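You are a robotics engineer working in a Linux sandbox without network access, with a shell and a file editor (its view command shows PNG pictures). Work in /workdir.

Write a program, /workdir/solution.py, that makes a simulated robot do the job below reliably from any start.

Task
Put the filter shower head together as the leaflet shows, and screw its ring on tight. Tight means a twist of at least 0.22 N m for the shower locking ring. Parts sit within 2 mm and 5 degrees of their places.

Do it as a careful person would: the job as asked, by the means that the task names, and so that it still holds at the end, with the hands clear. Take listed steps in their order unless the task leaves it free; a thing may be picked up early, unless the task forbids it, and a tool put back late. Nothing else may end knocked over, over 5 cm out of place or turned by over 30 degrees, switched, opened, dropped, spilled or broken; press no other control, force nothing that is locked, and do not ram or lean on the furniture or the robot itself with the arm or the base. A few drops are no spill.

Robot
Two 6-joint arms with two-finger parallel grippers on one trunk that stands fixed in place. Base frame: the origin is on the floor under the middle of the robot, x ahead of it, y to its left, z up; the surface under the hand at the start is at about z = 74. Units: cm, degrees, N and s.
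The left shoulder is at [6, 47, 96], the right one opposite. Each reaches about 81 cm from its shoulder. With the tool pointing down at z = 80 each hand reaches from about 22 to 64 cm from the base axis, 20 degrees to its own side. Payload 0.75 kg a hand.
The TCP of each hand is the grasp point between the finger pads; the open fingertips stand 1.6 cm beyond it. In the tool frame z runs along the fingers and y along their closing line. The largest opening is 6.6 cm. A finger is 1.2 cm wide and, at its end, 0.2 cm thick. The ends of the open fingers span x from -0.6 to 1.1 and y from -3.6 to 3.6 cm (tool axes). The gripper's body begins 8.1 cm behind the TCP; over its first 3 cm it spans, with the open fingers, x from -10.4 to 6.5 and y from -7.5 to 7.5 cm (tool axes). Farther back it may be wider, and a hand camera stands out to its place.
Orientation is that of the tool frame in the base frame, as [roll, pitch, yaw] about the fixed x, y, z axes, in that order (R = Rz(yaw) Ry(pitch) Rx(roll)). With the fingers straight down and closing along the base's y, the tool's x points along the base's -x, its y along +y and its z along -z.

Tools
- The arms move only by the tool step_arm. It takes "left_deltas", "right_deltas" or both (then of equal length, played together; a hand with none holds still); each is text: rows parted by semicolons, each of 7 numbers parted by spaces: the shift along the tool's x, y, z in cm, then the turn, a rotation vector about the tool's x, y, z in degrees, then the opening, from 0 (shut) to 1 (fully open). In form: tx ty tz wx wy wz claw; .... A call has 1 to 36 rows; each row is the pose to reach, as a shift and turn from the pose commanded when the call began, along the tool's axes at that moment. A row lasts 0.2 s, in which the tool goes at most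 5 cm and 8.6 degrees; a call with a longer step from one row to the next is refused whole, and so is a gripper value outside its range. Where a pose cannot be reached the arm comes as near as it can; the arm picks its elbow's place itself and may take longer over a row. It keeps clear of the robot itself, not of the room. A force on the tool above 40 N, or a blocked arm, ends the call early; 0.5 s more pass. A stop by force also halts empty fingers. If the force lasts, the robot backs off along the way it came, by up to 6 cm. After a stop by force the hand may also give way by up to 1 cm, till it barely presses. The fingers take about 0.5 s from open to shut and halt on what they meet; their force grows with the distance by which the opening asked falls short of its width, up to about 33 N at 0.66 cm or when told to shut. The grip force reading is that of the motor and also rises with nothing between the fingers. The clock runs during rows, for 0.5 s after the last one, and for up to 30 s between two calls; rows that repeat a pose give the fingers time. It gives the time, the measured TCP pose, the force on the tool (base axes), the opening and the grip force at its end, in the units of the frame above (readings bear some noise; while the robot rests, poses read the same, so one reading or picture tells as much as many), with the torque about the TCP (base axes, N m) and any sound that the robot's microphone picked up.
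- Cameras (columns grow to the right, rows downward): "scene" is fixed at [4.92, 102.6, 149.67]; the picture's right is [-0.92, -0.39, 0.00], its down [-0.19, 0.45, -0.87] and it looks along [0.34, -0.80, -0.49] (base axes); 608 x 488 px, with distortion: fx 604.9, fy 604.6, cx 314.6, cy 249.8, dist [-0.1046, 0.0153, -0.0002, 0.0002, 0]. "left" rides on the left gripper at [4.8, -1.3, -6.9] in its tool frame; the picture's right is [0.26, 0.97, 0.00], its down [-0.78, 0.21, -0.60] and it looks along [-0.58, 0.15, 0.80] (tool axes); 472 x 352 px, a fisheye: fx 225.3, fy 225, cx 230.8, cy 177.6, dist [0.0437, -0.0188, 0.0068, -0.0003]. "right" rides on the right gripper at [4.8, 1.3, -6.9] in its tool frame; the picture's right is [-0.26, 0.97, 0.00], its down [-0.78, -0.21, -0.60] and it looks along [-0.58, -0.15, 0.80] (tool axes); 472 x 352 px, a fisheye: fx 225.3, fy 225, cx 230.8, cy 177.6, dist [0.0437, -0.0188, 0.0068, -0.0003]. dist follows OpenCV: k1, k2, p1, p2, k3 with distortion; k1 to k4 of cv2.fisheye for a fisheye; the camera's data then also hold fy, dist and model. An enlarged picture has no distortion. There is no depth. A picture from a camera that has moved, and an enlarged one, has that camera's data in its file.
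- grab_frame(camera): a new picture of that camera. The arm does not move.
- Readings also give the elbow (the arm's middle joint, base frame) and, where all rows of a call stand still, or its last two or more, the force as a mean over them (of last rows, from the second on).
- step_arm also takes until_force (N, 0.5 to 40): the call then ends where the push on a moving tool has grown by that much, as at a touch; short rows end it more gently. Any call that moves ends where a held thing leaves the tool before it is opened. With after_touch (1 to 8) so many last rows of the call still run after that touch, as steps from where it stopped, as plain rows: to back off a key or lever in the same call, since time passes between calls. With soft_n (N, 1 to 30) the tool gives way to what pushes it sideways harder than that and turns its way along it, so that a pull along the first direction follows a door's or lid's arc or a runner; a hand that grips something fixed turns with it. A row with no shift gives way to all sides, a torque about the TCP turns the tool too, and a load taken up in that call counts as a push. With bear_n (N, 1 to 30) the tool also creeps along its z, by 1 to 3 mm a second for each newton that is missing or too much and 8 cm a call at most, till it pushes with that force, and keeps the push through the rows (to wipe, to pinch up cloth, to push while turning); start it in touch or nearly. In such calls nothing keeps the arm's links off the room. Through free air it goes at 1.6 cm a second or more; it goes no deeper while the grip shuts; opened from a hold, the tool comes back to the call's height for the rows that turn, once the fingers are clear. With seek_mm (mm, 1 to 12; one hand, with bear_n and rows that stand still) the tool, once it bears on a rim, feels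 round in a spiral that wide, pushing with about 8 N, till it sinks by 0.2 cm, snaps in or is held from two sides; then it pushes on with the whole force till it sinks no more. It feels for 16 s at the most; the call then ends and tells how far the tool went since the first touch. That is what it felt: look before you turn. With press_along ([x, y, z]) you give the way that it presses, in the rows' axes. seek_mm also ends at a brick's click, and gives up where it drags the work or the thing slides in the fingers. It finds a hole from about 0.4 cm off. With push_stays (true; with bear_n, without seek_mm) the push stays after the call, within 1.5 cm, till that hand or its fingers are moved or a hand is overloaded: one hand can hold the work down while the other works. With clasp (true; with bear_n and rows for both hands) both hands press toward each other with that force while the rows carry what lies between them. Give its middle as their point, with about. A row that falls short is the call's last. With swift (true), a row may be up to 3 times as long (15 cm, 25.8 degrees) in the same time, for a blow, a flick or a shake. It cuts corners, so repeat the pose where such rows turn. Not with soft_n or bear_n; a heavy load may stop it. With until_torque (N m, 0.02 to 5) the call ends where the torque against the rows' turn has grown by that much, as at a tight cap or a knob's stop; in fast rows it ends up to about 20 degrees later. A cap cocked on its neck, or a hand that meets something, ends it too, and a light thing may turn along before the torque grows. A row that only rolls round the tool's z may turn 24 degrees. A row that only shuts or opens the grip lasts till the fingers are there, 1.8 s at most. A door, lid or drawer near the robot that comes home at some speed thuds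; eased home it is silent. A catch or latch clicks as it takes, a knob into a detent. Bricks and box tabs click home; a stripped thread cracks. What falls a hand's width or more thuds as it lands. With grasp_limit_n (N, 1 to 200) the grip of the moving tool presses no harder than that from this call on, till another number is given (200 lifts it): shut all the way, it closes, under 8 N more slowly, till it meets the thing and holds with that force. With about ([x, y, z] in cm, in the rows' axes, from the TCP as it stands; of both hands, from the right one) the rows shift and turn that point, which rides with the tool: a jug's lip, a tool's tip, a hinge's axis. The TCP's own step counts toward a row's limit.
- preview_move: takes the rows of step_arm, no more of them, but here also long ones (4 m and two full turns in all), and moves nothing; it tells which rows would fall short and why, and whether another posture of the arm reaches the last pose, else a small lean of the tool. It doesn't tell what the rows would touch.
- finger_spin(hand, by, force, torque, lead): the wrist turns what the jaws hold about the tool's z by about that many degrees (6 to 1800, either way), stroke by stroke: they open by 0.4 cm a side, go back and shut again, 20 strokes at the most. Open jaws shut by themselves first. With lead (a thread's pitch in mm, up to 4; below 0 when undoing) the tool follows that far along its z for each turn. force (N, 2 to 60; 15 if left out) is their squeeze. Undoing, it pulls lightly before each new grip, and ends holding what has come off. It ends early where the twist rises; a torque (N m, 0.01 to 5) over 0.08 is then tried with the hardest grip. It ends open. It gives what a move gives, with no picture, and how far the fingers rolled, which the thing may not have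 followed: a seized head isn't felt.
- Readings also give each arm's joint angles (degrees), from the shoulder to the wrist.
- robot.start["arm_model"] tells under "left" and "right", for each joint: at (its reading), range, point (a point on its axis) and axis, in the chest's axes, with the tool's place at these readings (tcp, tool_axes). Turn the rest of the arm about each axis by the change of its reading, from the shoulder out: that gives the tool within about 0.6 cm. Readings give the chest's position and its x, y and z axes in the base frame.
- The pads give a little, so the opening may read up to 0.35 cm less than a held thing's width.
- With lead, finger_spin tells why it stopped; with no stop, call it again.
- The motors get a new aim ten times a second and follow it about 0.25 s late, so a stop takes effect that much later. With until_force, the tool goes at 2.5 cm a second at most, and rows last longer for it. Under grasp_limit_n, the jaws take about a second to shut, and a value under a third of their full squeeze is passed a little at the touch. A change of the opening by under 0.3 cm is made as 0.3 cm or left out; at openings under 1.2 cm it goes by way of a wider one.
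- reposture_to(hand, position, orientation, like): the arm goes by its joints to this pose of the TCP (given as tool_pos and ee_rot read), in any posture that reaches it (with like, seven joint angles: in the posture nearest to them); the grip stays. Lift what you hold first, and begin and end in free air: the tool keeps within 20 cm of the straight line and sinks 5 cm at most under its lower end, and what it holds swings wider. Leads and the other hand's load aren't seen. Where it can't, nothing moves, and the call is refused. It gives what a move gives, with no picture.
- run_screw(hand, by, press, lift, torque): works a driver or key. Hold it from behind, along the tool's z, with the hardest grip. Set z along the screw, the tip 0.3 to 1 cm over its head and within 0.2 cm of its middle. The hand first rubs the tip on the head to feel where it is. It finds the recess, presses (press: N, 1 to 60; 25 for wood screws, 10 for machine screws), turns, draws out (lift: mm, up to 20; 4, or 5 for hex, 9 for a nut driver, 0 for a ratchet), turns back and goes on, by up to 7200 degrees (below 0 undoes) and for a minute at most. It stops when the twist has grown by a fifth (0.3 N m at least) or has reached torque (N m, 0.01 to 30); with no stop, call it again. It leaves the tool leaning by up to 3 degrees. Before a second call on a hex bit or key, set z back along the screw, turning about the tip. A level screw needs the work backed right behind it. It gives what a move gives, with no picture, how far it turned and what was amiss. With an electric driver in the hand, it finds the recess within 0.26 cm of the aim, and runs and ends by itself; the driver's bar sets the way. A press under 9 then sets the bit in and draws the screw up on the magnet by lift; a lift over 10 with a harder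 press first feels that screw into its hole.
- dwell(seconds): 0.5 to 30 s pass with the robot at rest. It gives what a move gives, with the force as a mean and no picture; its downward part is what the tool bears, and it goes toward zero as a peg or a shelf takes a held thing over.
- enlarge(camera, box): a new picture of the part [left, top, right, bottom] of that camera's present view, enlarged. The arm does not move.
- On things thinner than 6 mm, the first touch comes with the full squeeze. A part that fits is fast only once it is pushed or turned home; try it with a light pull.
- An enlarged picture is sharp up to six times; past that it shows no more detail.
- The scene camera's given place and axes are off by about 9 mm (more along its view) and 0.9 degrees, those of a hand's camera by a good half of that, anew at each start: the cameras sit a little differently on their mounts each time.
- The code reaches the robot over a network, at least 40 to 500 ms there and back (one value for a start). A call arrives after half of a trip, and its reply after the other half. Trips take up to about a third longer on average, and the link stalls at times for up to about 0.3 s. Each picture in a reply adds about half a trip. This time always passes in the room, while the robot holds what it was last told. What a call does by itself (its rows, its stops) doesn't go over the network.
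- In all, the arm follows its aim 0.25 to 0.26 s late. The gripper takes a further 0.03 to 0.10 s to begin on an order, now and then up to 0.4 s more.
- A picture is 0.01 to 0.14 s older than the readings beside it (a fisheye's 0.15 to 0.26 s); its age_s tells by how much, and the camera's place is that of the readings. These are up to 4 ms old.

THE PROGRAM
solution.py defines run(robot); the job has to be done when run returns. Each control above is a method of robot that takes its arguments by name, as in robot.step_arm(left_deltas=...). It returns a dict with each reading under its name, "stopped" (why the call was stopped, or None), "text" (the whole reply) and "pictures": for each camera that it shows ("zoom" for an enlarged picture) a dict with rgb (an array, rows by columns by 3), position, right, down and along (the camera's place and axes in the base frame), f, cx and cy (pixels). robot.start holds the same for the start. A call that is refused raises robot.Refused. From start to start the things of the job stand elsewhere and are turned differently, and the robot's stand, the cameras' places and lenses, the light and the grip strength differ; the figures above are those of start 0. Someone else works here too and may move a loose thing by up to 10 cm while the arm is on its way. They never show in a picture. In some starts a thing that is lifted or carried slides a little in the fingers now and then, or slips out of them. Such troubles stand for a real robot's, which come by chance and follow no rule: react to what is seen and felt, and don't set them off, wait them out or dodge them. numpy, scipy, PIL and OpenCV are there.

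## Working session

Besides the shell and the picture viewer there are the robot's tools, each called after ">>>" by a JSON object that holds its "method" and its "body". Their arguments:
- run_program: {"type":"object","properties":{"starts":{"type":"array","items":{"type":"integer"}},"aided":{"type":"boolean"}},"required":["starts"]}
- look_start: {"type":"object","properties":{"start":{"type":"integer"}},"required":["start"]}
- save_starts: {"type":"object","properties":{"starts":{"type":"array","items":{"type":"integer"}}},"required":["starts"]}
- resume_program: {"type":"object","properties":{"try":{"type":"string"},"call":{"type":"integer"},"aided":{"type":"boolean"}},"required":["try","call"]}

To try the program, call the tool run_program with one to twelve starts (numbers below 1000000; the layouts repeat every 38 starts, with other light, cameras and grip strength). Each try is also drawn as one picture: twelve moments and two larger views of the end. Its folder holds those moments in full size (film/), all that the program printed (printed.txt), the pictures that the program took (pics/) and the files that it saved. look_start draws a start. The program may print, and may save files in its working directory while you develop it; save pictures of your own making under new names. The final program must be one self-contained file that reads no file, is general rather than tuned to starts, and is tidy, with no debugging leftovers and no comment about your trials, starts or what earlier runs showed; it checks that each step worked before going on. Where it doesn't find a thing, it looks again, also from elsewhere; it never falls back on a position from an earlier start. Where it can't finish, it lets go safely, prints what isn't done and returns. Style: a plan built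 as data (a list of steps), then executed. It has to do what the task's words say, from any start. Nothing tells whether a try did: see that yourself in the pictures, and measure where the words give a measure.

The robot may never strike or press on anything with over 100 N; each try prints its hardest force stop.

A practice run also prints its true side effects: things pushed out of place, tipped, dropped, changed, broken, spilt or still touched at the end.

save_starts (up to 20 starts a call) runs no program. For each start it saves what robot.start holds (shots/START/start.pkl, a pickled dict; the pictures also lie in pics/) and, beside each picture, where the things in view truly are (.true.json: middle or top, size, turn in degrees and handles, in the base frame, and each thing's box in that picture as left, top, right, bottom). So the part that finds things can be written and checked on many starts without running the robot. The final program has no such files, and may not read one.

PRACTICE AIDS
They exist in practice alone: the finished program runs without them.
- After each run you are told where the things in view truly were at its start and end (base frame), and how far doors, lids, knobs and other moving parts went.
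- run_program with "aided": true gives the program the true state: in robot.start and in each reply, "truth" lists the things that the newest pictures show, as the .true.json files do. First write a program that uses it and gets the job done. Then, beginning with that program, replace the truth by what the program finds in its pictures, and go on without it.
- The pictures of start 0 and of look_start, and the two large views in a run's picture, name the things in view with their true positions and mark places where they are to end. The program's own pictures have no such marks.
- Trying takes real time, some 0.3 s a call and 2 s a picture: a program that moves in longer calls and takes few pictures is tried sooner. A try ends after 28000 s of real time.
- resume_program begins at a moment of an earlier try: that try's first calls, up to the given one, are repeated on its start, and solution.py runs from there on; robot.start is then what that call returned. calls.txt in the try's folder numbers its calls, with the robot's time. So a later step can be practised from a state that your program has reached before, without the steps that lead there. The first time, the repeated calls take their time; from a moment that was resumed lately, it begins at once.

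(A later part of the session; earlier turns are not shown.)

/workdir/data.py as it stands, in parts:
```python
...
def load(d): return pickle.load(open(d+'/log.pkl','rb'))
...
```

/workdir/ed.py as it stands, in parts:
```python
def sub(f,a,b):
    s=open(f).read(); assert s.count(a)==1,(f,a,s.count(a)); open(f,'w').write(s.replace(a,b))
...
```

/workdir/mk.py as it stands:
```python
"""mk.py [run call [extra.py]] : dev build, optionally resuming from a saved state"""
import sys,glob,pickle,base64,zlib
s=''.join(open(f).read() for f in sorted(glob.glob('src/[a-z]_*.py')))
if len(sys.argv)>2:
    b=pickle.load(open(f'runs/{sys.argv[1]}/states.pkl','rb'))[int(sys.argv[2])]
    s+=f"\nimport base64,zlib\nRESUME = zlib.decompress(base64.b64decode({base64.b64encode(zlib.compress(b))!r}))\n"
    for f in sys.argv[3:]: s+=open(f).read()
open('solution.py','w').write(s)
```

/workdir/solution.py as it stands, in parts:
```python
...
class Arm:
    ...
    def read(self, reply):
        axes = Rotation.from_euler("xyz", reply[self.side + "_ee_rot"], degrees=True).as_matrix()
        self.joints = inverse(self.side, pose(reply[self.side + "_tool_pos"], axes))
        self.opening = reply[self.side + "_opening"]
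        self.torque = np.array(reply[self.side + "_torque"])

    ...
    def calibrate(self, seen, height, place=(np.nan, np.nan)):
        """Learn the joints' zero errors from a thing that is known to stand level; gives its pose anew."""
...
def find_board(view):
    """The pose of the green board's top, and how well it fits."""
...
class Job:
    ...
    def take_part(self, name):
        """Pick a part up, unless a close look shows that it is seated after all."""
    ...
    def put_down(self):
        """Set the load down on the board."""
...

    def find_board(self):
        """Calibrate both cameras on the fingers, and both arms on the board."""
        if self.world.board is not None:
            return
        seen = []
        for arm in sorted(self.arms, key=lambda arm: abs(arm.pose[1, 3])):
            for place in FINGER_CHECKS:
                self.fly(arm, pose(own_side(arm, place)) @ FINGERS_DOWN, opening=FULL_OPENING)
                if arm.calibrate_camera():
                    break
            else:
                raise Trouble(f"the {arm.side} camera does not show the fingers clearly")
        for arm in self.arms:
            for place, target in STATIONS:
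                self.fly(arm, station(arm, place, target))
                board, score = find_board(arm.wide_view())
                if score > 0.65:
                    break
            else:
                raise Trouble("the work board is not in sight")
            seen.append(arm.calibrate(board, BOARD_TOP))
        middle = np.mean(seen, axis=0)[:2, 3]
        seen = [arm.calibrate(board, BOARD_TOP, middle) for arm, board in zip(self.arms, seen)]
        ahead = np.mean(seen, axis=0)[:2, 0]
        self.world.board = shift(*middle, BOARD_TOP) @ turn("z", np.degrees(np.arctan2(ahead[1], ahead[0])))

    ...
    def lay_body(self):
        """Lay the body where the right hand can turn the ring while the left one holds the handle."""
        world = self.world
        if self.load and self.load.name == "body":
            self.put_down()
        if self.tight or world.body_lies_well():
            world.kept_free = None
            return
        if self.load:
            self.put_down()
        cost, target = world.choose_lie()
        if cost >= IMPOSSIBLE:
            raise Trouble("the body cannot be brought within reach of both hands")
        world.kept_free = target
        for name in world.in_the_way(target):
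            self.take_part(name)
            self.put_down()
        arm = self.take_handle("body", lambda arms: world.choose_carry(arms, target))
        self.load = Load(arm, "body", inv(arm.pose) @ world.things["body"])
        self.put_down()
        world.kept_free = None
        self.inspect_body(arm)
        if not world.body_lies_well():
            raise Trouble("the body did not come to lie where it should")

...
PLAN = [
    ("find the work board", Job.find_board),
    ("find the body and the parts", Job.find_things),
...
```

```bash
cd /workdir && cat src/z_dev.py; cat xs7.py; cat tr.sh; cat ed.py
```

```text
# ======== development only
import pickle, time, traceback
class Recorder:
    def __init__(s, robot):
        s._r = robot; s.Refused = robot.Refused; s.start = robot.start; s.log = []; s.notes = []; s.states = {}; s.clock = robot.start['clock']; s.out = open('trace.txt', 'w')
    def __getattr__(s, name):
        def call(**k):
            r = getattr(s._r, name)(**k)
            s.log.append((name, k, r)); s.clock = r.get('clock', s.clock)
            if r.get('stopped') or name not in ('step_arm', 'enlarge'): s.say(name, r['text'][:420].replace('\n', ' | ') if name != 'step_arm' else r['stopped'])
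            return r
        return call
    def say(s, *a):
        s.out.write(f'{len(s.log) - 1:3d} {s.clock:6.1f} ' + ' '.join(str(np.round(x, 2)) if isinstance(x, (np.ndarray, float)) else str(x) for x in a) + '\n'); s.out.flush()
    def note(s, kind, **k):
        s.notes.append((len(s.log) - 1, kind, k))
    def save(s):
        pickle.dump((s.start, s.log), open('log.pkl', 'wb'))
        pickle.dump(s.notes, open('notes.pkl', 'wb')); pickle.dump(s.states, open('states.pkl', 'wb')); s.out.close()
def truth(rec):
    th = {t['name'].split()[-1]: t for t in rec.start['truth']}
    out = {}
    for k in SHAPES:
        if k not in th: continue
        t = th[k]; s = SHAPES[k]; T = pose(t['centre']) @ shift(z=-(s.top + s.foot) / 2)
        if k == 'body': T = T @ turn('z', t['yaw']) @ shift(7.6)
        out[k] = T
    b = th['board']
    return out, shift(*b['centre'][:2], BOARD_TOP) @ turn('z', (b['yaw'] + 45) % 90 - 45)
RESUME = None
def snapshot(job):
    arms = [{k: (dict(v, rgb=np.zeros(v['rgb'].shape[:2] + (0,))) if k == 'lens' else v) for k, v in vars(a).items() if k != 'robot'} for a in job.arms]
    return pickle.dumps(dict(arms=arms, world={k: v for k, v in vars(job.world).items() if k not in ('left', 'right')},
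        load=job.load and (job.load.arm.side, job.load.name, job.load.in_hand), holder=job.holder and job.holder.side,
        job={k: v for k, v in vars(job).items() if k not in ('robot', 'arms', 'left', 'right', 'world', 'load', 'holder')}))
def restore(job, blob):
    s = pickle.loads(blob); job.arms = [Arm.__new__(Arm), Arm.__new__(Arm)]; job.left, job.right = job.arms
    for a, d in zip(job.arms, s['arms']): vars(a).update(d, robot=job.robot)
    job.world.left, job.world.right = job.arms; vars(job.world).update(s['world']); vars(job).update(s['job'])
    job.load = s['load'] and Load(getattr(job, s['load'][0]), *s['load'][1:]); job.holder = s['holder'] and getattr(job, s['holder'])
def instrument(rec):
    np.set_printoptions(suppress=True, linewidth=200)
    def wrap(cls, name, after):
        f = getattr(cls, name)
        def g(*a, **k):
            r = f(*a, **k); after(r, *a, **k); return r
        setattr(cls, name, g)
    def nm(shape): return next((k for k, v in SHAPES.items() if v.circles == shape.circles), 'stack')
    def located(r, v, shape, guess, *a, **k):
        rec.note('fit', name=nm(shape), shape=(shape.circles, shape.solids), T=r[0], q=r[1], camera=v.camera, guess=guess, free=np.packbits(v.free), cover=[((c.circles, c.solids), T) for c, T in v.cover], pic=getattr(v, 'pic', None), tool=getattr(v, 'tool', None))
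        rec.say('   fit', nm(shape), float(r[1]), r[0][:3, 3], np.degrees(r[0][:2, 2]).round(1), 'moved', r[0][:3, 3] - guess[:3, 3])
    wrap(View, 'locate', located)
    def looked(v, arm, box):
        v.pic = len(rec.log) - 1; v.tool = arm.pose; rec.note('look', side=arm.side, joints=arm.joints, error=arm.error, mount=arm.mount, opening=arm.opening)
    wrap(Arm, 'look', looked)
    wrap(Arm, 'move', lambda r, arm, *t, **k: rec.say('      move', arm.side[0], t[-1][:3, 3].round(1), 'miss', r, 'q', arm.joints.round(0), '' if k.get('free', True) else rec.log[-1][2][arm.side + '_contact_force']))
    wrap(Arm, 'grip', lambda r, arm, o, **k: rec.say('   grip', arm.side, float(o), '->', r, rec.log[-1][2][arm.side + '_grip_force']))
    wrap(Arm, 'calibrate', lambda r, arm, *a: rec.say('   calib', arm.side, arm.error, r[:3, 3], np.degrees(r[:2, 2]).round(1)))
    wrap(Job, 'see_load', lambda r, job: rec.say('   held', job.load.name, job.load.in_hand[:3, 3], np.degrees(job.load.in_hand[:2, 2]).round(1)))
    wrap(Arm, 'calibrate_camera', lambda r, arm: rec.say('mount', arm.side, r, arm.mount[:3, 3]))
    wrap(Job, 'choose', lambda r, job, c, arms, name: rec.say('choose', name, r[0].side, r[1:]))
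    wrap(World, 'choose_lie', lambda r, w: rec.say('LIE', float(r[0]), r[1][:3, 3], float(np.degrees(np.arctan2(r[1][1, 0], r[1][0, 0]))), w.in_the_way(r[1])))
    wrap(Job, 'look_in_cup', lambda r, job, arm, name: (rec.say('SEAT', name, name in job.world.seated), told(rec)))
    wrap(Job, 'put_down', lambda r, job: rec.say('PUTDOWN'))
    wrap(Job, 'find_things', lambda r, job: rec.say('FOUND', {k: T[:3, 3].round(1).tolist() for k, T in job.world.things.items()}))
    def gw(name, after):
        f = globals()[name]
        def g(*a, **k):
            r = f(*a, **k); after(r, *a, **k); return r
        globals()[name] = g
    gw('find_handle', lambda r, v, cup: (rec.say('   handle', float(r[1]), float(np.degrees(np.arctan2(r[0][1, 0], r[0][0, 0])))), rec.note('handle', pic=v.pic, camera=v.camera, T=r[0], q=r[1], free=np.packbits(v.free), cover=[])))
    gw('ring_gap', lambda r, v, ring: rec.say('   GAP', float(r), told(rec, 'ring')))
    gw('find_board', lambda r, v: rec.say('   board', float(r[1]), r[0][:3, 3], np.degrees(r[0][:2, 2]).round(1)))
    gw('find_spots', lambda r, v, b: rec.note('spots', pic=v.pic, camera=v.camera, board=b, spots=r, free=np.packbits(v.free), cover=[]))
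    f0 = View.snap
    def snap(v, e, T, reaches, *a):
        r = f0(v, e, T, reaches, *a)
        if reaches[0] == 24: rec.say('   hsnap', float(r[1]), r[0][:3, 3] - T[:3, 3])
        return r
    View.snap = snap
    J = []
    def born(r, job, robot):
        J.append(job)
        if RESUME: restore(job, RESUME)
    wrap(Job, '__init__', born)
    def staged(title, action):
        def g(job, *a):
            n = len(rec.log); rec.states.setdefault(n, snapshot(job)); r = action(job, *a)
            if len(rec.log) > n: rec.say('DONE', title, 'from call', n)
            return r
        return g
    PLAN[:] = [(t, staged(t, f), *a) for t, f, *a in PLAN]
    def sighted(r, job, spread):
        r = inv(job.world.things['body']) @ job.load.arm.pose @ job.load.in_hand
        rec.say('ALIGN', job.load.name, r[:3, 3], float(angle(r[:3, 2], UP)), told(rec, job.load.name))
    wrap(Job, 'sight_cup', sighted)
    wrap(Arm, 'stir', lambda r, arm: rec.say('STIR', arm.pose[:3, 3]))
    wrap(Job, 'see_ring', lambda r, job, *a: rec.say('RING', r[0][:3, 3], float(r[1]), 'in hand', (inv(job.right.pose) @ r[0])[:3, 3], told(rec, 'ring')))
    wrap(Arm, 'roll', lambda r, arm, d, *a, **k: rec.say('ROLL', d, r, arm.joints[5].round(1), arm.torque, arm.opening, rec.log[-1][2]['right_contact_force']))
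    def gripped(r, arm, o, **k):
        job = J[0]
        if o > 0 and job.load and job.load.arm is arm and job.world.in_cup(arm.pose @ job.load.in_hand) and 'truth' in rec.start:
            arm.view(job.world.things['body'][:3, 3], 5); rec.say('OPENED', told(rec, job.load.name))
    wrap(Arm, 'grip', gripped)
    def settled(r, arm, *a, **k):
        job = J[0]
        if job.load and job.load.arm is arm and 'truth' in rec.start:
            keep = job.load.in_hand, job.world.things['body']; rec.say('LOW', r)
            try: job.sight_cup(0.5)
            except Trouble: pass
            job.load.in_hand, job.world.things['body'] = keep
    wrap(Arm, 'settle', settled)
    def tr(s, why): Exception.__init__(s, why); rec.say('TROUBLE', why)
    Trouble.__init__ = tr
def told(rec, only=None):
    for n, k, r in rec.log[::-1]:
        if r.get('pictures') and r.get('truth'):
            s = ' '.join('%s%s/%s/%s/%s' % (t['name'].split()[-1][:2], t['centre'][:2], t['tilt'], t['foot_top_z'][1], int(t['yaw'])) for t in r['truth'] if t['name'].split()[-1] in ((only, 'body') if only else SHAPES))
            return s if only else rec.say('TRUTH', s)
_run = run
def run(robot):
    if RESUME and 'pictures' in robot.start:
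        for d, side in zip(pickle.loads(RESUME)['arms'], ('left', 'right')): robot.start['pictures'].setdefault(side, d['lens'])
    rec = Recorder(robot); instrument(rec)
    try: _run(rec)
    except Exception: print(traceback.format_exc()[-700:])
    rec.save()

done = []
def once(k, n=1):
    if done.count(k) >= n: return False
    done.append(k); return True
_run2 = run
def run(robot):
    sc, sr = Job.sight_cup, Job.see_ring
    x = [t for t in robot.start['truth'] if 'board' in t['name']][0]['centre'][0]
    def sight_cup(job, spread):
        sc(job, spread)
        if job.load.name == 'ring' and spread == 0.8 and once('off', 2):
            d = job.load.arm.pose[:3, 0] * (-0.2 if done.count('off') == 1 else 0.28); d[2] = 0
            job.world.things['body'] = pose(d) @ job.world.things['body']
    def see_ring(job, guess, spread):
        if x < 45 and job.world.seated['ring'] < 1.35 and once('ring'):
            del job.world.seated['ring']; raise Trouble('injected ring loss')
        return sr(job, guess, spread)
    Job.sight_cup, Job.see_ring = sight_cup, see_ring
    _run2(robot)
#!/bin/bash
# tr.sh run lo hi pattern
awk -v a=$2 -v b=$3 '$1>=a && $1<=b' runs/$1/trace.txt | grep -E "${4:-.}" | cut -c1-${5:-150}
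def sub(f,a,b):
    s=open(f).read(); assert s.count(a)==1,(f,a,s.count(a)); open(f,'w').write(s.replace(a,b))
def between(f,a,b,new):
    s=open(f).read(); i=s.index(a); j=s.index(b,i); open(f,'w').write(s[:i]+new+s[j:])
A,B,C,D,E,Z=['/workdir/src/'+x for x in ('a_geom.py','b_arm.py','c_vision.py','d_plan.py','e_job.py','z_dev.py')]
```

```bash
cd /workdir && python3 mk.py && cat xs7.py >> solution.py && python3 -c "
import ast;ast.parse(open('solution.py').read());import solution;print('ok')"
```

```text
ok
```

>>> {"method": "run_program", "body": {"starts": [52,46,42,49], "aided": true}}

```text
start 52: the program ran to its end; ended at 542 s after 338 calls; force stops 0; side effects: none; picture: runs/028_start52/film.png
truly, at the start (base frame, cm): hand shower body middle [48.0, 10.4, 77.5], turned -64.0 degrees; mesh strainer middle [35.3, -5.4, 75.7], turned -71.0 degrees; bead filter middle [60.9, 21.4, 76.8], turned 118.0 degrees; shower seal middle [59.7, -7.8, 75.6], turned 159.0 degrees; spray plate middle [56.4, -18.1, 76.1], turned -152.0 degrees; shower locking ring middle [45.2, -5.9, 76.2], turned -51.0 degrees; green work board middle [50.4, 3.6, 74.6], turned -89.0 degrees
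truly, at the end (base frame, cm): hand shower body middle [42.5, 1.1, 77.5], turned -82.0 degrees; mesh strainer middle [43.6, -6.5, 76.7], turned -110.0 degrees; bead filter middle [43.5, -6.4, 77.9], turned 94.0 degrees; spray plate middle [43.5, -6.4, 80.6], turned -136.0 degrees; shower locking ring middle [43.5, -6.4, 79.7], turned -30.0 degrees; boat funnel middle [49.5, 63.5, 76.2], turned -90.0 degrees; funnel crown middle [41.5, 71.1, 74.6], turned -90.0 degrees
Could not put the filter in: the filter is not where it was
Could not put the seal in: the seal is not seated
Could not put the seal in: the fingers do not get down around the seal
Could not put the locking ring on: the ring does not go in
Could not put the locking ring on: the ring has caught on the way down

start 46: the program ran to its end; ended at 660 s after 353 calls; force stops 0; side effects: none; picture: runs/028_start46/film.png
truly, at the start (base frame, cm): hand shower body middle [38.0, 21.2, 77.5], turned -63.0 degrees; mesh strainer middle [30.2, -7.6, 76.1], turned 37.0 degrees; bead filter middle [43.6, -4.4, 76.8], turned -141.0 degrees; shower seal middle [53.6, 11.1, 75.6], turned -105.0 degrees; spray plate middle [45.4, -14.4, 74.9], turned 84.0 degrees; shower locking ring middle [34.2, 6.6, 76.2], turned -88.0 degrees; green work board middle [40.4, 14.4, 74.6], turned -88.0 degrees; shower head leaflet middle [70.3, 8.9, 87.3], turned -88.0 degrees
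truly, at the end (base frame, cm): hand shower body middle [35.5, 6.0, 77.5], turned -91.0 degrees; mesh strainer middle [35.4, -1.7, 76.7], turned 35.0 degrees; bead filter middle [35.4, -1.6, 77.9], turned -129.0 degrees; shower seal middle [35.4, -1.7, 79.7], turned 162.0 degrees; spray plate middle [35.4, -1.7, 80.6], turned 97.0 degrees; shower locking ring middle [35.4, -1.6, 79.7], turned -95.0 degrees; green work board middle [40.4, 14.3, 74.6], turned -88.0 degrees
Could not put the seal in: the seal is not seated
Could not put the locking ring on: the ring is not where it was
Could not put the locking ring on: the ring has caught on the way down
Could not screw the ring tight: injected ring loss

start 42: the program ran to its end; ended at 503 s after 292 calls; force stops 0; side effects: none; picture: runs/028_start42/film.png
truly, at the start (base frame, cm): hand shower body middle [33.0, 6.8, 77.5], turned 52.0 degrees; mesh strainer middle [53.9, 10.9, 76.1], turned 5.0 degrees; bead filter middle [54.3, -5.7, 76.8], turned -4.0 degrees; shower seal middle [29.2, -19.0, 75.6], turned 69.0 degrees; spray plate middle [47.6, -20.4, 76.1], turned -84.0 degrees; shower locking ring middle [38.7, -12.1, 76.2], turned -14.0 degrees; green work board middle [40.5, -3.0, 74.6], turned -90.0 degrees; shower head leaflet middle [70.7, -1.9, 87.3], turned -91.0 degrees
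truly, at the end (base frame, cm): hand shower body middle [31.8, 6.6, 77.5], turned -77.0 degrees; mesh strainer middle [33.5, -0.8, 76.7], turned -10.0 degrees; shower seal middle [33.5, -0.8, 79.7], turned 57.0 degrees; spray plate middle [33.5, -0.8, 80.6], turned -58.0 degrees; shower locking ring middle [33.6, -0.8, 79.7], turned -12.0 degrees; boat funnel middle [39.5, 58.5, 76.2], turned -90.0 degrees; boat funnel middle [39.5, 64.0, 76.2], turned -90.0 degrees; funnel crown middle [31.5, 66.1, 74.6], turned -90.0 degrees; upper deck middle [48.5, 65.0, 75.0], turned -90.0 degrees; green work board middle [40.5, -3.0, 74.6], turned -90.0 degrees; funnel crown middle [31.5, 72.3, 74.6], turned -90.0 degrees; wheelhouse middle [39.5, 71.5, 75.2], turned -80.0 degrees
Could not screw the ring tight: injected ring loss

start 49: the program ran to its end; ended at 604 s after 349 calls; force stops 0; side effects: none; picture: runs/028_start49/film.png
truly, at the start (base frame, cm): hand shower body middle [32.8, 14.5, 77.5], turned -100.0 degrees; mesh strainer middle [48.8, 7.9, 76.1], turned -62.0 degrees; bead filter middle [47.1, 25.9, 76.8], turned 78.0 degrees; shower seal middle [46.3, -0.6, 75.6], turned -121.0 degrees; spray plate middle [40.8, -19.3, 75.2], turned -130.0 degrees; shower locking ring middle [28.6, -3.5, 76.2], turned 36.0 degrees; green work board middle [35.2, 5.0, 74.6], turned -92.0 degrees; shower head leaflet middle [65.4, 12.7, 87.3], turned -87.0 degrees
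truly, at the end (base frame, cm): hand shower body middle [36.6, 8.6, 77.5], turned -106.0 degrees; mesh strainer middle [34.5, 1.3, 76.7], turned -68.0 degrees; bead filter middle [34.5, 1.3, 77.9], turned 39.0 degrees; shower seal middle [34.5, 1.3, 79.7], turned -157.0 degrees; spray plate middle [34.5, 1.3, 80.6], turned -98.0 degrees; shower locking ring middle [34.5, 1.3, 79.7], turned 16.0 degrees; green work board middle [35.2, 5.0, 74.6], turned -92.0 degrees; boat funnel middle [34.5, 68.5, 76.2], turned -90.0 degrees; boat funnel middle [34.5, 74.0, 76.2], turned -90.0 degrees
Could not lay the body within reach: the body is not where it was
Could not put the seal in: the seal is not seated
Could not put the seal in: the seal is not seated
Could not screw the ring tight: injected ring loss
```

```bash
cd /workdir; for s in 52 46 42 49; do echo == $s; ./tr.sh 028_start$s 0 999 'TROUBLE|GAP|ROLL|SEAT|STIR|OPENED ri|DONE|LIE' 170 | tail -60; done
```

```text
== 52
  7    9.2 DONE find the work board from call 0
 16   10.7 DONE find the body and the parts from call 8
 16   10.7 LIE 13.02 [43.17 -6.56 79.8 ] -80.0 ['ring']
 53   78.4 DONE lay the body within reach from call 17
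 77  117.2 SEAT strainer True
 77  117.2 DONE put the strainer in from call 54
 82  127.0 TROUBLE the filter is not where it was
 87  132.2 DONE find the body and the parts from call 85
110  168.9 STIR [43.07 -6.63 83.5 ]
113  177.5 STIR [43.18 -6.32 80.79]
119  186.0 SEAT filter True
119  186.0 DONE put the filter in from call 88
148  227.3 SEAT seal False
148  227.3 TROUBLE the seal is not seated
154  235.3 TROUBLE the fingers do not get down around the seal
181  270.4 SEAT seal True
181  270.4 DONE put the seal in from call 157
208  304.9 SEAT plate True
208  304.9 DONE put the spray plate on from call 182
226  334.2 STIR [43.78 -5.48 82.38]
226  334.2 TROUBLE the ring does not go in
241  356.8 STIR [43.37 -6.25 81.51]
243  357.9 TROUBLE the ring has caught on the way down
259  378.7    GAP 0.92 bo[42.3, 1.4]/0/79.9/-82 ri[43.3, -6.2]/0/81.4/-6
265  384.9 SEAT ring True
265  384.9 DONE put the locking ring on from call 246
278  414.6    GAP 0.92 bo[42.4, 1.3]/0/79.8/-83 ri[43.4, -6.2]/0/81.3/-8
287  433.8 ROLL 285.0 None 139.7 [-0.14 -0.02  0.06] 5.76 [2.0, 0.4, 4.7]
293  447.6    GAP 0.72 bo[42.5, 1.2]/0/79.8/-82 ri[43.5, -6.3]/0/81.2/68
300  463.8 ROLL 285.0 None 144.3 [ 0.1  -0.22  0.02] 5.63 [-2.4, -3.7, 5.9]
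306  477.4    GAP 0.56 bo[42.5, 1.2]/0/79.8/-82 ri[43.6, -6.4]/0/81.1/144
311  491.5 ROLL 285.0 None 143.9 [ 0.01 -0.12  0.07] 5.81 [-3.5, -4.2, 7.3]
317  506.4    GAP 0.44 bo[42.5, 1.1]/0/79.8/-82 ri[43.6, -6.4]/0/80.9/-140
322  520.0 ROLL 285.0 stopped in row 33 (right hand): the torque grew by the amount asked; the commanded pose is now the measured one 109.0 [-0.22  0.12 -0.59] 5.64 [-1.5
323  520.0    GAP 0.28 bo[42.5, 1.1]/0/79.8/-82 ri[43.6, -6.4]/0/80.7/-30
325  522.6 ROLL 1 None 108.7 [-0.16  0.45 -0.19] 5.6 [7.9, 7.6, 2.6]
326  523.8 ROLL 1 None 108.8 [0.02 0.35 0.02] 5.6 [6.1, 6.0, 0.7]
327  525.0 ROLL 1 None 108.8 [ 0.28 -0.29  0.24] 5.6 [-4.7, -4.5, -1.9]
328  526.1 ROLL 1 None 108.9 [ 0.44 -0.42  0.46] 5.6 [-4.4, -5.5, -1.2]
329  527.4 ROLL 1 None 109.3 [ 0.44 -0.32  0.69] 5.6 [-4.7, -5.5, -1.5]
329  527.4 DONE screw the ring tight from call 266
337  542.4 DONE take the hands clear from call 330
== 46
  7   12.5 DONE find the work board from call 0
 26   35.2 DONE find the body and the parts from call 8
 26   35.2 LIE 8.59 [35.4  -1.31 79.8 ] -90.0 ['ring']
 59   97.8 DONE lay the body within reach from call 27
 86  145.8 SEAT strainer True
 86  145.8 DONE put the strainer in from call 60
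110  185.4 SEAT filter True
110  185.4 DONE put the filter in from call 87
133  230.2 SEAT seal False
133  230.2 TROUBLE the seal is not seated
159  273.4 SEAT seal True
159  273.4 DONE put the seal in from call 134
184  312.9 SEAT plate True
184  312.9 DONE put the spray plate on from call 160
189  324.4 TROUBLE the ring is not where it was
194  331.1 DONE find the body and the parts from call 192
213  367.4 TROUBLE the ring has caught on the way down
226  388.9    GAP 0.88 bo[35.0, 6.4]/0/79.8/-90 ri[35.0, -1.2]/0/81.3/-86
232  397.4 SEAT ring True
232  397.4 DONE put the locking ring on from call 216
244  430.7    GAP 0.92 bo[35.2, 6.3]/0/79.8/-91 ri[35.0, -1.3]/0/81.3/-86
249  446.1 ROLL 285.0 None 143.3 [-0.14  0.21  0.13] 5.83 [-1.9, -3.8, 7.4]
255  461.4    GAP 0.76 bo[35.2, 6.2]/0/79.8/-91 ri[35.1, -1.4]/0/81.2/-11
262  480.2 ROLL 285.0 None 142.5 [ 0.09 -0.57  0.11] 5.63 [-9.5, -14.4, 3.0]
268  495.3    GAP 0.64 bo[35.3, 6.2]/0/79.8/-91 ri[35.2, -1.4]/0/81.0/66
273  511.0 ROLL 285.0 None 142.3 [ 0.09 -0.2   0.05] 5.8 [-2.6, -3.1, 6.7]
278  526.4 TROUBLE injected ring loss
317  580.1 DONE find the body and the parts from call 284
322  590.4 DONE put the locking ring on from call 318
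333  619.6    GAP 0.44 bo[35.5, 6.1]/0/79.8/-91 ri[35.3, -1.5]/0/80.8/141
338  634.3 ROLL 285.0 stopped in row 31 (right hand): the torque grew by the amount asked; the commanded pose is now the measured one 94.0 [ 0.07 -0.13 -0.48] 5.63 [-5.4,
339  634.3    GAP 0.24 bo[35.5, 6.0]/0/79.8/-91 ri[35.4, -1.6]/0/80.7/-95
341  638.0 ROLL 1 None 93.0 [ 0.05  0.02 -0.13] 5.63 [0.8, 0.8, -0.8]
342  639.6 ROLL 1 None 93.1 [0.06 0.05 0.1 ] 5.63 [2.3, 1.6, -0.7]
343  641.0 ROLL 1 None 93.2 [0.08 0.11 0.33] 5.63 [4.2, 4.7, 0.7]
344  642.6 ROLL 1 None 93.6 [-0.04  0.11  0.6 ] 5.63 [6.1, 7.7, 2.0]
344  642.6 DONE screw the ring tight from call 323
352  659.5 DONE take the hands clear from call 345
== 42
  7   10.2 DONE find the work board from call 0
 24   28.7 DONE find the body and the parts from call 8
 24   28.7 LIE 6.42 [32.87  0.2  79.8 ] -80.0 []
 44   67.1 DONE lay the body within reach from call 25
 64  104.8 STIR [33.06 -0.21 81.43]
 72  115.2 SEAT strainer True
 72  115.2 DONE put the strainer in from call 45
 99  159.3 SEAT filter True
 99  159.3 DONE put the filter in from call 73
122  192.5 SEAT seal True
122  192.5 DONE put the seal in from call 100
143  222.7 SEAT plate True
143  222.7 DONE put the spray plate on from call 123
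160  252.8 STIR [33.42  0.6  81.45]
162  254.1    GAP 0.88 bo[31.5, 7.3]/0/79.8/-75 ri[33.5, -0.1]/0/81.3/-5
168  260.9 SEAT ring True
168  260.9 DONE put the locking ring on from call 144
180  291.3    GAP 0.84 bo[31.7, 7.1]/0/79.8/-76 ri[33.5, -0.2]/0/81.3/-6
187  308.6 ROLL 285.0 None 141.6 [0.   0.23 0.08] 5.7 [-0.6, -3.2, 6.8]
193  323.1    GAP 0.68 bo[31.7, 7.0]/0/79.8/-76 ri[33.6, -0.4]/0/81.2/68
198  337.8 ROLL 285.0 None 142.4 [-0.1  -0.13  0.07] 5.74 [-3.9, -5.9, 8.1]
203  352.3 TROUBLE injected ring loss
244  400.4 DONE find the body and the parts from call 208
249  409.5 DONE put the locking ring on from call 245
260  435.8    GAP 0.52 bo[31.8, 6.8]/0/79.8/-77 ri[33.6, -0.6]/0/81.0/144
265  450.5 ROLL 285.0 None 143.7 [-0.11 -0.23  0.1 ] 5.7 [-5.8, -10.8, 4.0]
271  464.9    GAP 0.36 bo[31.9, 6.7]/0/79.8/-77 ri[33.6, -0.7]/0/80.9/-142
277  479.8 ROLL 285.0 stopped in row 31 (right hand): the torque grew by the amount asked; the commanded pose is now the measured one 96.3 [-0.24  0.15 -0.53] 5.61 [2.1, 
278  479.8    GAP 0.36 bo[31.8, 6.6]/0/79.8/-77 ri[33.6, -0.8]/0/80.7/-12
280  482.9 ROLL 1 None 95.9 [-0.26  0.03 -0.22] 5.58 [1.7, 3.0, 0.9]
281  484.2 ROLL 1 None 95.9 [-0.04 -0.04  0.01] 5.58 [0.4, -0.1, 0.4]
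282  485.5 ROLL 1 None 96.1 [ 0.18 -0.11  0.27] 5.58 [-0.3, -2.0, 0.1]
283  486.8 ROLL 1 None 96.2 [ 0.53 -0.28  0.51] 5.58 [-2.2, -4.9, -0.1]
283  486.8 DONE screw the ring tight from call 250
291  502.8 DONE take the hands clear from call 284
== 49
  7   11.4 DONE find the work board from call 0
 25   31.5 DONE find the body and the parts from call 8
 25   31.5 LIE 5.08 [36.29 -1.54 79.8 ] -80.0 []
 31   45.8 TROUBLE the body is not where it was
 36   51.7 DONE find the body and the parts from call 34
 62   95.7 SEAT strainer True
 62   95.7 DONE put the strainer in from call 37
 90  142.1 SEAT filter True
 90  142.1 DONE put the filter in from call 63
113  177.0 SEAT seal False
113  177.0 TROUBLE the seal is not seated
145  223.1 SEAT seal False
145  223.1 TROUBLE the seal is not seated
172  261.6 SEAT seal True
172  261.6 DONE put the seal in from call 146
198  303.4 SEAT plate True
198  303.4 DONE put the spray plate on from call 173
221  339.7    GAP 0.84 bo[36.4, 9.0]/0/79.8/-104 ri[34.5, 1.6]/0/81.3/22
227  346.9 SEAT ring True
227  346.9 DONE put the locking ring on from call 199
239  378.2    GAP 0.88 bo[36.5, 8.8]/0/79.8/-105 ri[34.5, 1.5]/0/81.3/21
246  396.5 ROLL 285.0 None 142.7 [ 0.35 -0.46  0.1 ] 5.65 [-5.7, -10.2, 3.7]
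252  411.1    GAP 0.72 bo[36.5, 8.7]/0/79.8/-105 ri[34.5, 1.4]/0/81.2/96
259  429.4 ROLL 285.0 None 142.4 [-0.11  0.06  0.07] 5.8 [-2.7, -3.5, 7.2]
264  443.8 TROUBLE injected ring loss
297  489.5 DONE find the body and the parts from call 270
302  499.3 DONE put the locking ring on from call 298
315  532.0    GAP 0.52 bo[36.6, 8.6]/0/79.8/-106 ri[34.6, 1.3]/0/81.0/172
321  548.7 ROLL 285.0 None 143.2 [0.04 0.23 0.02] 5.63 [-1.3, -1.0, 6.9]
327  563.1    GAP 0.44 bo[36.7, 8.6]/0/79.8/-106 ri[34.7, 1.2]/0/80.8/-113
334  580.5 ROLL 285.0 stopped in row 31 (right hand): the torque grew by the amount asked; the commanded pose is now the measured one 104.4 [-0.13  0.07 -0.38] 5.62 [1.5,
335  580.5    GAP 0.36 bo[36.7, 8.5]/0/79.8/-106 ri[34.6, 1.2]/0/80.7/17
337  583.8 ROLL 1 None 104.4 [ 0.3   0.07 -0.15] 5.62 [-3.1, -5.0, -0.5]
338  585.2 ROLL 1 None 104.4 [ 0.27 -0.28  0.08] 5.62 [-7.7, -14.3, -2.3]
339  586.6 ROLL 1 None 104.5 [ 0.1  -0.25  0.33] 5.62 [-0.3, -0.3, -0.4]
340  588.0 ROLL 1 None 105.1 [ 0.38 -0.28  0.53] 5.62 [-1.9, -3.4, -0.3]
340  588.0 DONE screw the ring tight from call 303
348  604.2 DONE take the hands clear from call 341
```

View /workdir/runs/028_start46/film.png

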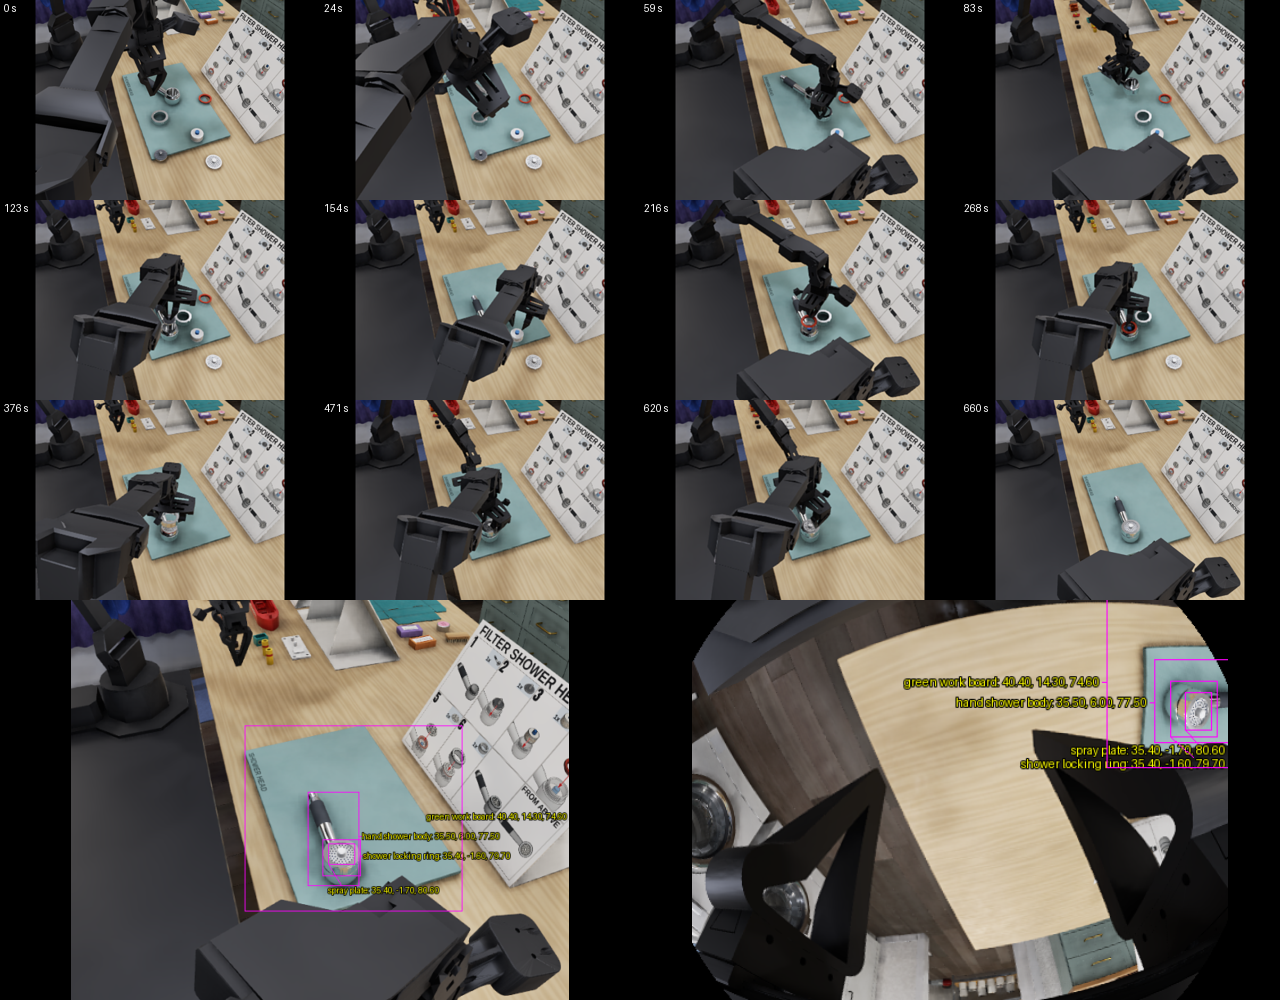

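```bash
cd /workdir && cat > e5.py <<'EOF'
from ed import *
sub(E,'    def find_board(self):\n','    def calibrate(self):\n')
sub(E,'("find the work board", Job.find_board),','("calibrate on the fingers and the work board", Job.calibrate),')
sub(E,'''            self.take_part(name)
            self.put_down()
        arm = self.take_handle''','''            self.take_part(name)
            if self.load:
                self.put_down()
        arm = self.take_handle''')
EOF
python3 e5.py && cat src/[a-y]_*.py > solution.py && python3 - <<'EOF'
import ast,re,collections
s=open('/workdir/solution.py').read()
t=ast.parse(s)
names=collections.Counter(re.findall(r'[A-Za-z_]\w*',s))
defs=[n.name for n in ast.walk(t) if isinstance(n,(ast.FunctionDef,ast.ClassDef))]
for n in t.body:
    if isinstance(n,ast.Assign):
        defs+= [x.id for tg in n.targets for x in ast.walk(tg) if isinstance(x,ast.Name)]
    if isinstance(n,(ast.Import,ast.ImportFrom)): defs+=[a.asname or a.name for a in n.names]
attrs={n.attr for n in ast.walk(t) if isinstance(n,ast.Attribute) and isinstance(n.ctx,ast.Store)}
print('unused',[d for d in set(defs)|attrs if names[d]<2])
# unused locals
for f in ast.walk(t):
    if isinstance(f,ast.FunctionDef):
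        st={n.id for n in ast.walk(f) if isinstance(n,ast.Name) and isinstance(n.ctx,ast.Store)}|{a.arg for a in f.args.args}
        ld={n.id for n in ast.walk(f) if isinstance(n,ast.Name) and isinstance(n.ctx,ast.Load)}
        u=st-ld-{'_','self'}
        if u: print(f.name,u)
print(len(s.splitlines()),max(map(len,s.splitlines())))
import pickle,glob
for f in sorted(glob.glob('/workdir/runs/028*/log.pkl')):
    st,log=pickle.load(open(f,'rb'))
    print(f,[(i,r.get('sound') or re.findall(r'sound[^\n]*',r['text'])) for i,(n,k,r) in enumerate(log) if 'sound' in r['text'].lower() or r.get('sound')])
EOF
df -h /workdir | tail -1
```

```text
unused ['run']
1424 120
/workdir/runs/028_start42/log.pkl []
/workdir/runs/028_start46/log.pkl []
/workdir/runs/028_start49/log.pkl []
/workdir/runs/028_start52/log.pkl []
/dev/vda        252G   11G   71G  14% /
```

>>> {"method": "run_program", "body": {"starts": [20,21,22,23]}}

```text
start 20: the program ran to its end; ended at 410 s after 245 calls; force stops 0; side effects: none; picture: runs/029_start20/film.png
truly, at the start (base frame, cm): hand shower body middle [38.8, 15.0, 77.5], turned -67.0 degrees; mesh strainer middle [31.6, -9.3, 76.1], turned -137.0 degrees; bead filter middle [52.3, 26.0, 76.8], turned 11.0 degrees; shower seal middle [52.2, -5.2, 75.6], turned 122.0 degrees; spray plate middle [39.6, -16.8, 74.9], turned 34.0 degrees; shower locking ring middle [34.1, 0.7, 76.2], turned -92.0 degrees; green work board middle [40.8, 8.0, 74.6], turned -92.0 degrees; shower head leaflet middle [69.2, 12.3, 87.3], turned -90.0 degrees
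truly, at the end (base frame, cm): hand shower body middle [31.0, 6.8, 77.5], turned -81.0 degrees; mesh strainer middle [32.2, -0.7, 76.7], turned -130.0 degrees; bead filter middle [32.3, -0.7, 77.9], turned -25.0 degrees; shower seal middle [32.3, -0.7, 79.7], turned 107.0 degrees; spray plate middle [32.3, -0.7, 80.6], turned 42.0 degrees; shower locking ring middle [32.3, -0.7, 79.7], turned -103.0 degrees; green work board middle [40.8, 8.0, 74.6], turned -92.0 degrees; boat funnel middle [39.5, 68.5, 76.2], turned -90.0 degrees
Could not put the seal in: the seal is not where it was

start 21: the program ran to its end; ended at 208 s after 140 calls; force stops 0; side effects: none; picture: runs/029_start21/film.png
truly, at the start (base frame, cm): hand shower body middle [47.2, 11.4, 77.5], turned -60.0 degrees; mesh strainer middle [34.6, -3.1, 75.5], turned 6.0 degrees; bead filter middle [57.0, 23.5, 76.8], turned 167.0 degrees; shower seal middle [59.5, 0.5, 75.6], turned 76.0 degrees; spray plate middle [48.9, -11.1, 76.1], turned -110.0 degrees; shower locking ring middle [44.2, -3.3, 76.2], turned -85.0 degrees; green work board middle [50.0, 4.7, 74.6], turned -85.0 degrees
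truly, at the end (base frame, cm): hand shower body middle [41.4, 2.1, 77.5], turned -82.0 degrees; mesh strainer middle [42.4, -5.5, 76.7], turned -15.0 degrees; bead filter middle [42.4, -5.4, 77.9], turned 150.0 degrees; shower seal middle [59.5, 0.5, 75.6], turned 76.0 degrees; spray plate middle [48.9, -11.1, 76.1], turned -110.0 degrees; shower locking ring middle [41.3, -14.8, 76.2], turned -86.0 degrees; boat funnel middle [49.5, 63.5, 76.2], turned -90.0 degrees; green work board middle [50.0, 4.7, 74.6], turned -85.0 degrees; funnel crown middle [41.5, 71.1, 74.6], turned -90.0 degrees
Could not put the seal in: no hand can get at the seal
Could not put the seal in: no hand can get at the seal
Could not put the seal in: no hand can get at the seal
Could not put the seal in: no hand can get at the seal
Could not put the seal in: no hand can get at the seal
Could not put the seal in: no hand can get at the seal
Could not put the seal in: no hand can get at the seal
Could not put the seal in: no hand can get at the seal
Not done: the seal is not in place; the plate is not in place; the ring is not in place; the ring is not tight

start 22: the program ran to its end; ended at 572 s after 326 calls; force stops 0; side effects: none; picture: runs/029_start22/film.png
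truly, at the start (base frame, cm): hand shower body middle [35.5, 8.2, 77.5], turned -93.0 degrees; mesh strainer middle [51.8, 0.6, 76.1], turned 48.0 degrees; bead filter middle [52.9, 15.8, 76.8], turned 74.0 degrees; shower seal middle [27.6, -13.0, 75.6], turned -12.0 degrees; spray plate middle [53.2, -19.3, 76.1], turned -140.0 degrees; shower locking ring middle [34.8, -8.8, 76.2], turned -92.0 degrees; green work board middle [41.5, -1.5, 74.6], turned -92.0 degrees
truly, at the end (base frame, cm): hand shower body middle [32.8, 11.1, 77.5], turned -92.0 degrees; bead filter middle [32.5, 3.6, 77.9], turned 45.0 degrees; shower seal middle [32.4, 3.5, 79.7], turned -8.0 degrees; spray plate middle [32.4, 3.5, 80.6], turned -111.0 degrees; shower locking ring middle [32.5, 3.5, 79.7], turned -88.0 degrees; boat funnel middle [39.5, 58.5, 76.2], turned -90.0 degrees; boat funnel middle [39.5, 64.0, 76.2], turned -90.0 degrees; funnel crown middle [31.5, 66.1, 74.6], turned -90.0 degrees; upper deck middle [48.5, 65.0, 75.0], turned -90.0 degrees; funnel crown middle [31.5, 72.3, 74.6], turned -90.0 degrees; green work board middle [41.5, -1.5, 74.6], turned -92.0 degrees; wheelhouse middle [39.5, 71.5, 75.2], turned -80.0 degrees
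Could not put the strainer in: the strainer does not go in
Could not put the spray plate on: the right arm was stopped: stopped in row 7 (right hand): the held thing left the tool; the commanded pose is now the measured one
Could not put the locking ring on: the right arm was stopped: stopped in row 5 (right hand): the held thing left the tool; the commanded pose is now the measured one

start 23: the program ran to its end; ended at 436 s after 249 calls; force stops 0; side effects: none; picture: runs/029_start23/film.png
truly, at the start (base frame, cm): hand shower body middle [37.4, 11.7, 77.5], turned -61.0 degrees; mesh strainer middle [52.5, -19.0, 74.9], turned -57.0 degrees; bead filter middle [43.9, -9.7, 76.8], turned 145.0 degrees; shower seal middle [51.4, -2.7, 75.6], turned 87.0 degrees; spray plate middle [36.3, -12.8, 76.1], turned -31.0 degrees; shower locking ring middle [34.1, -3.0, 76.2], turned -86.0 degrees; green work board middle [40.1, 4.9, 74.6], turned -86.0 degrees; shower head leaflet middle [70.3, 10.7, 87.3], turned -83.0 degrees
truly, at the end (base frame, cm): hand shower body middle [34.2, 5.8, 77.5], turned -81.0 degrees; mesh strainer middle [35.3, -1.7, 76.7], turned -48.0 degrees; bead filter middle [35.3, -1.8, 77.9], turned 155.0 degrees; spray plate middle [35.3, -1.7, 80.6], turned -22.0 degrees; shower locking ring middle [35.3, -1.7, 79.7], turned -101.0 degrees; green work board middle [40.1, 4.9, 74.6], turned -86.0 degrees; boat funnel middle [39.5, 68.5, 76.2], turned -90.0 degrees
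Could not lay the body within reach: the body is not where it was
```

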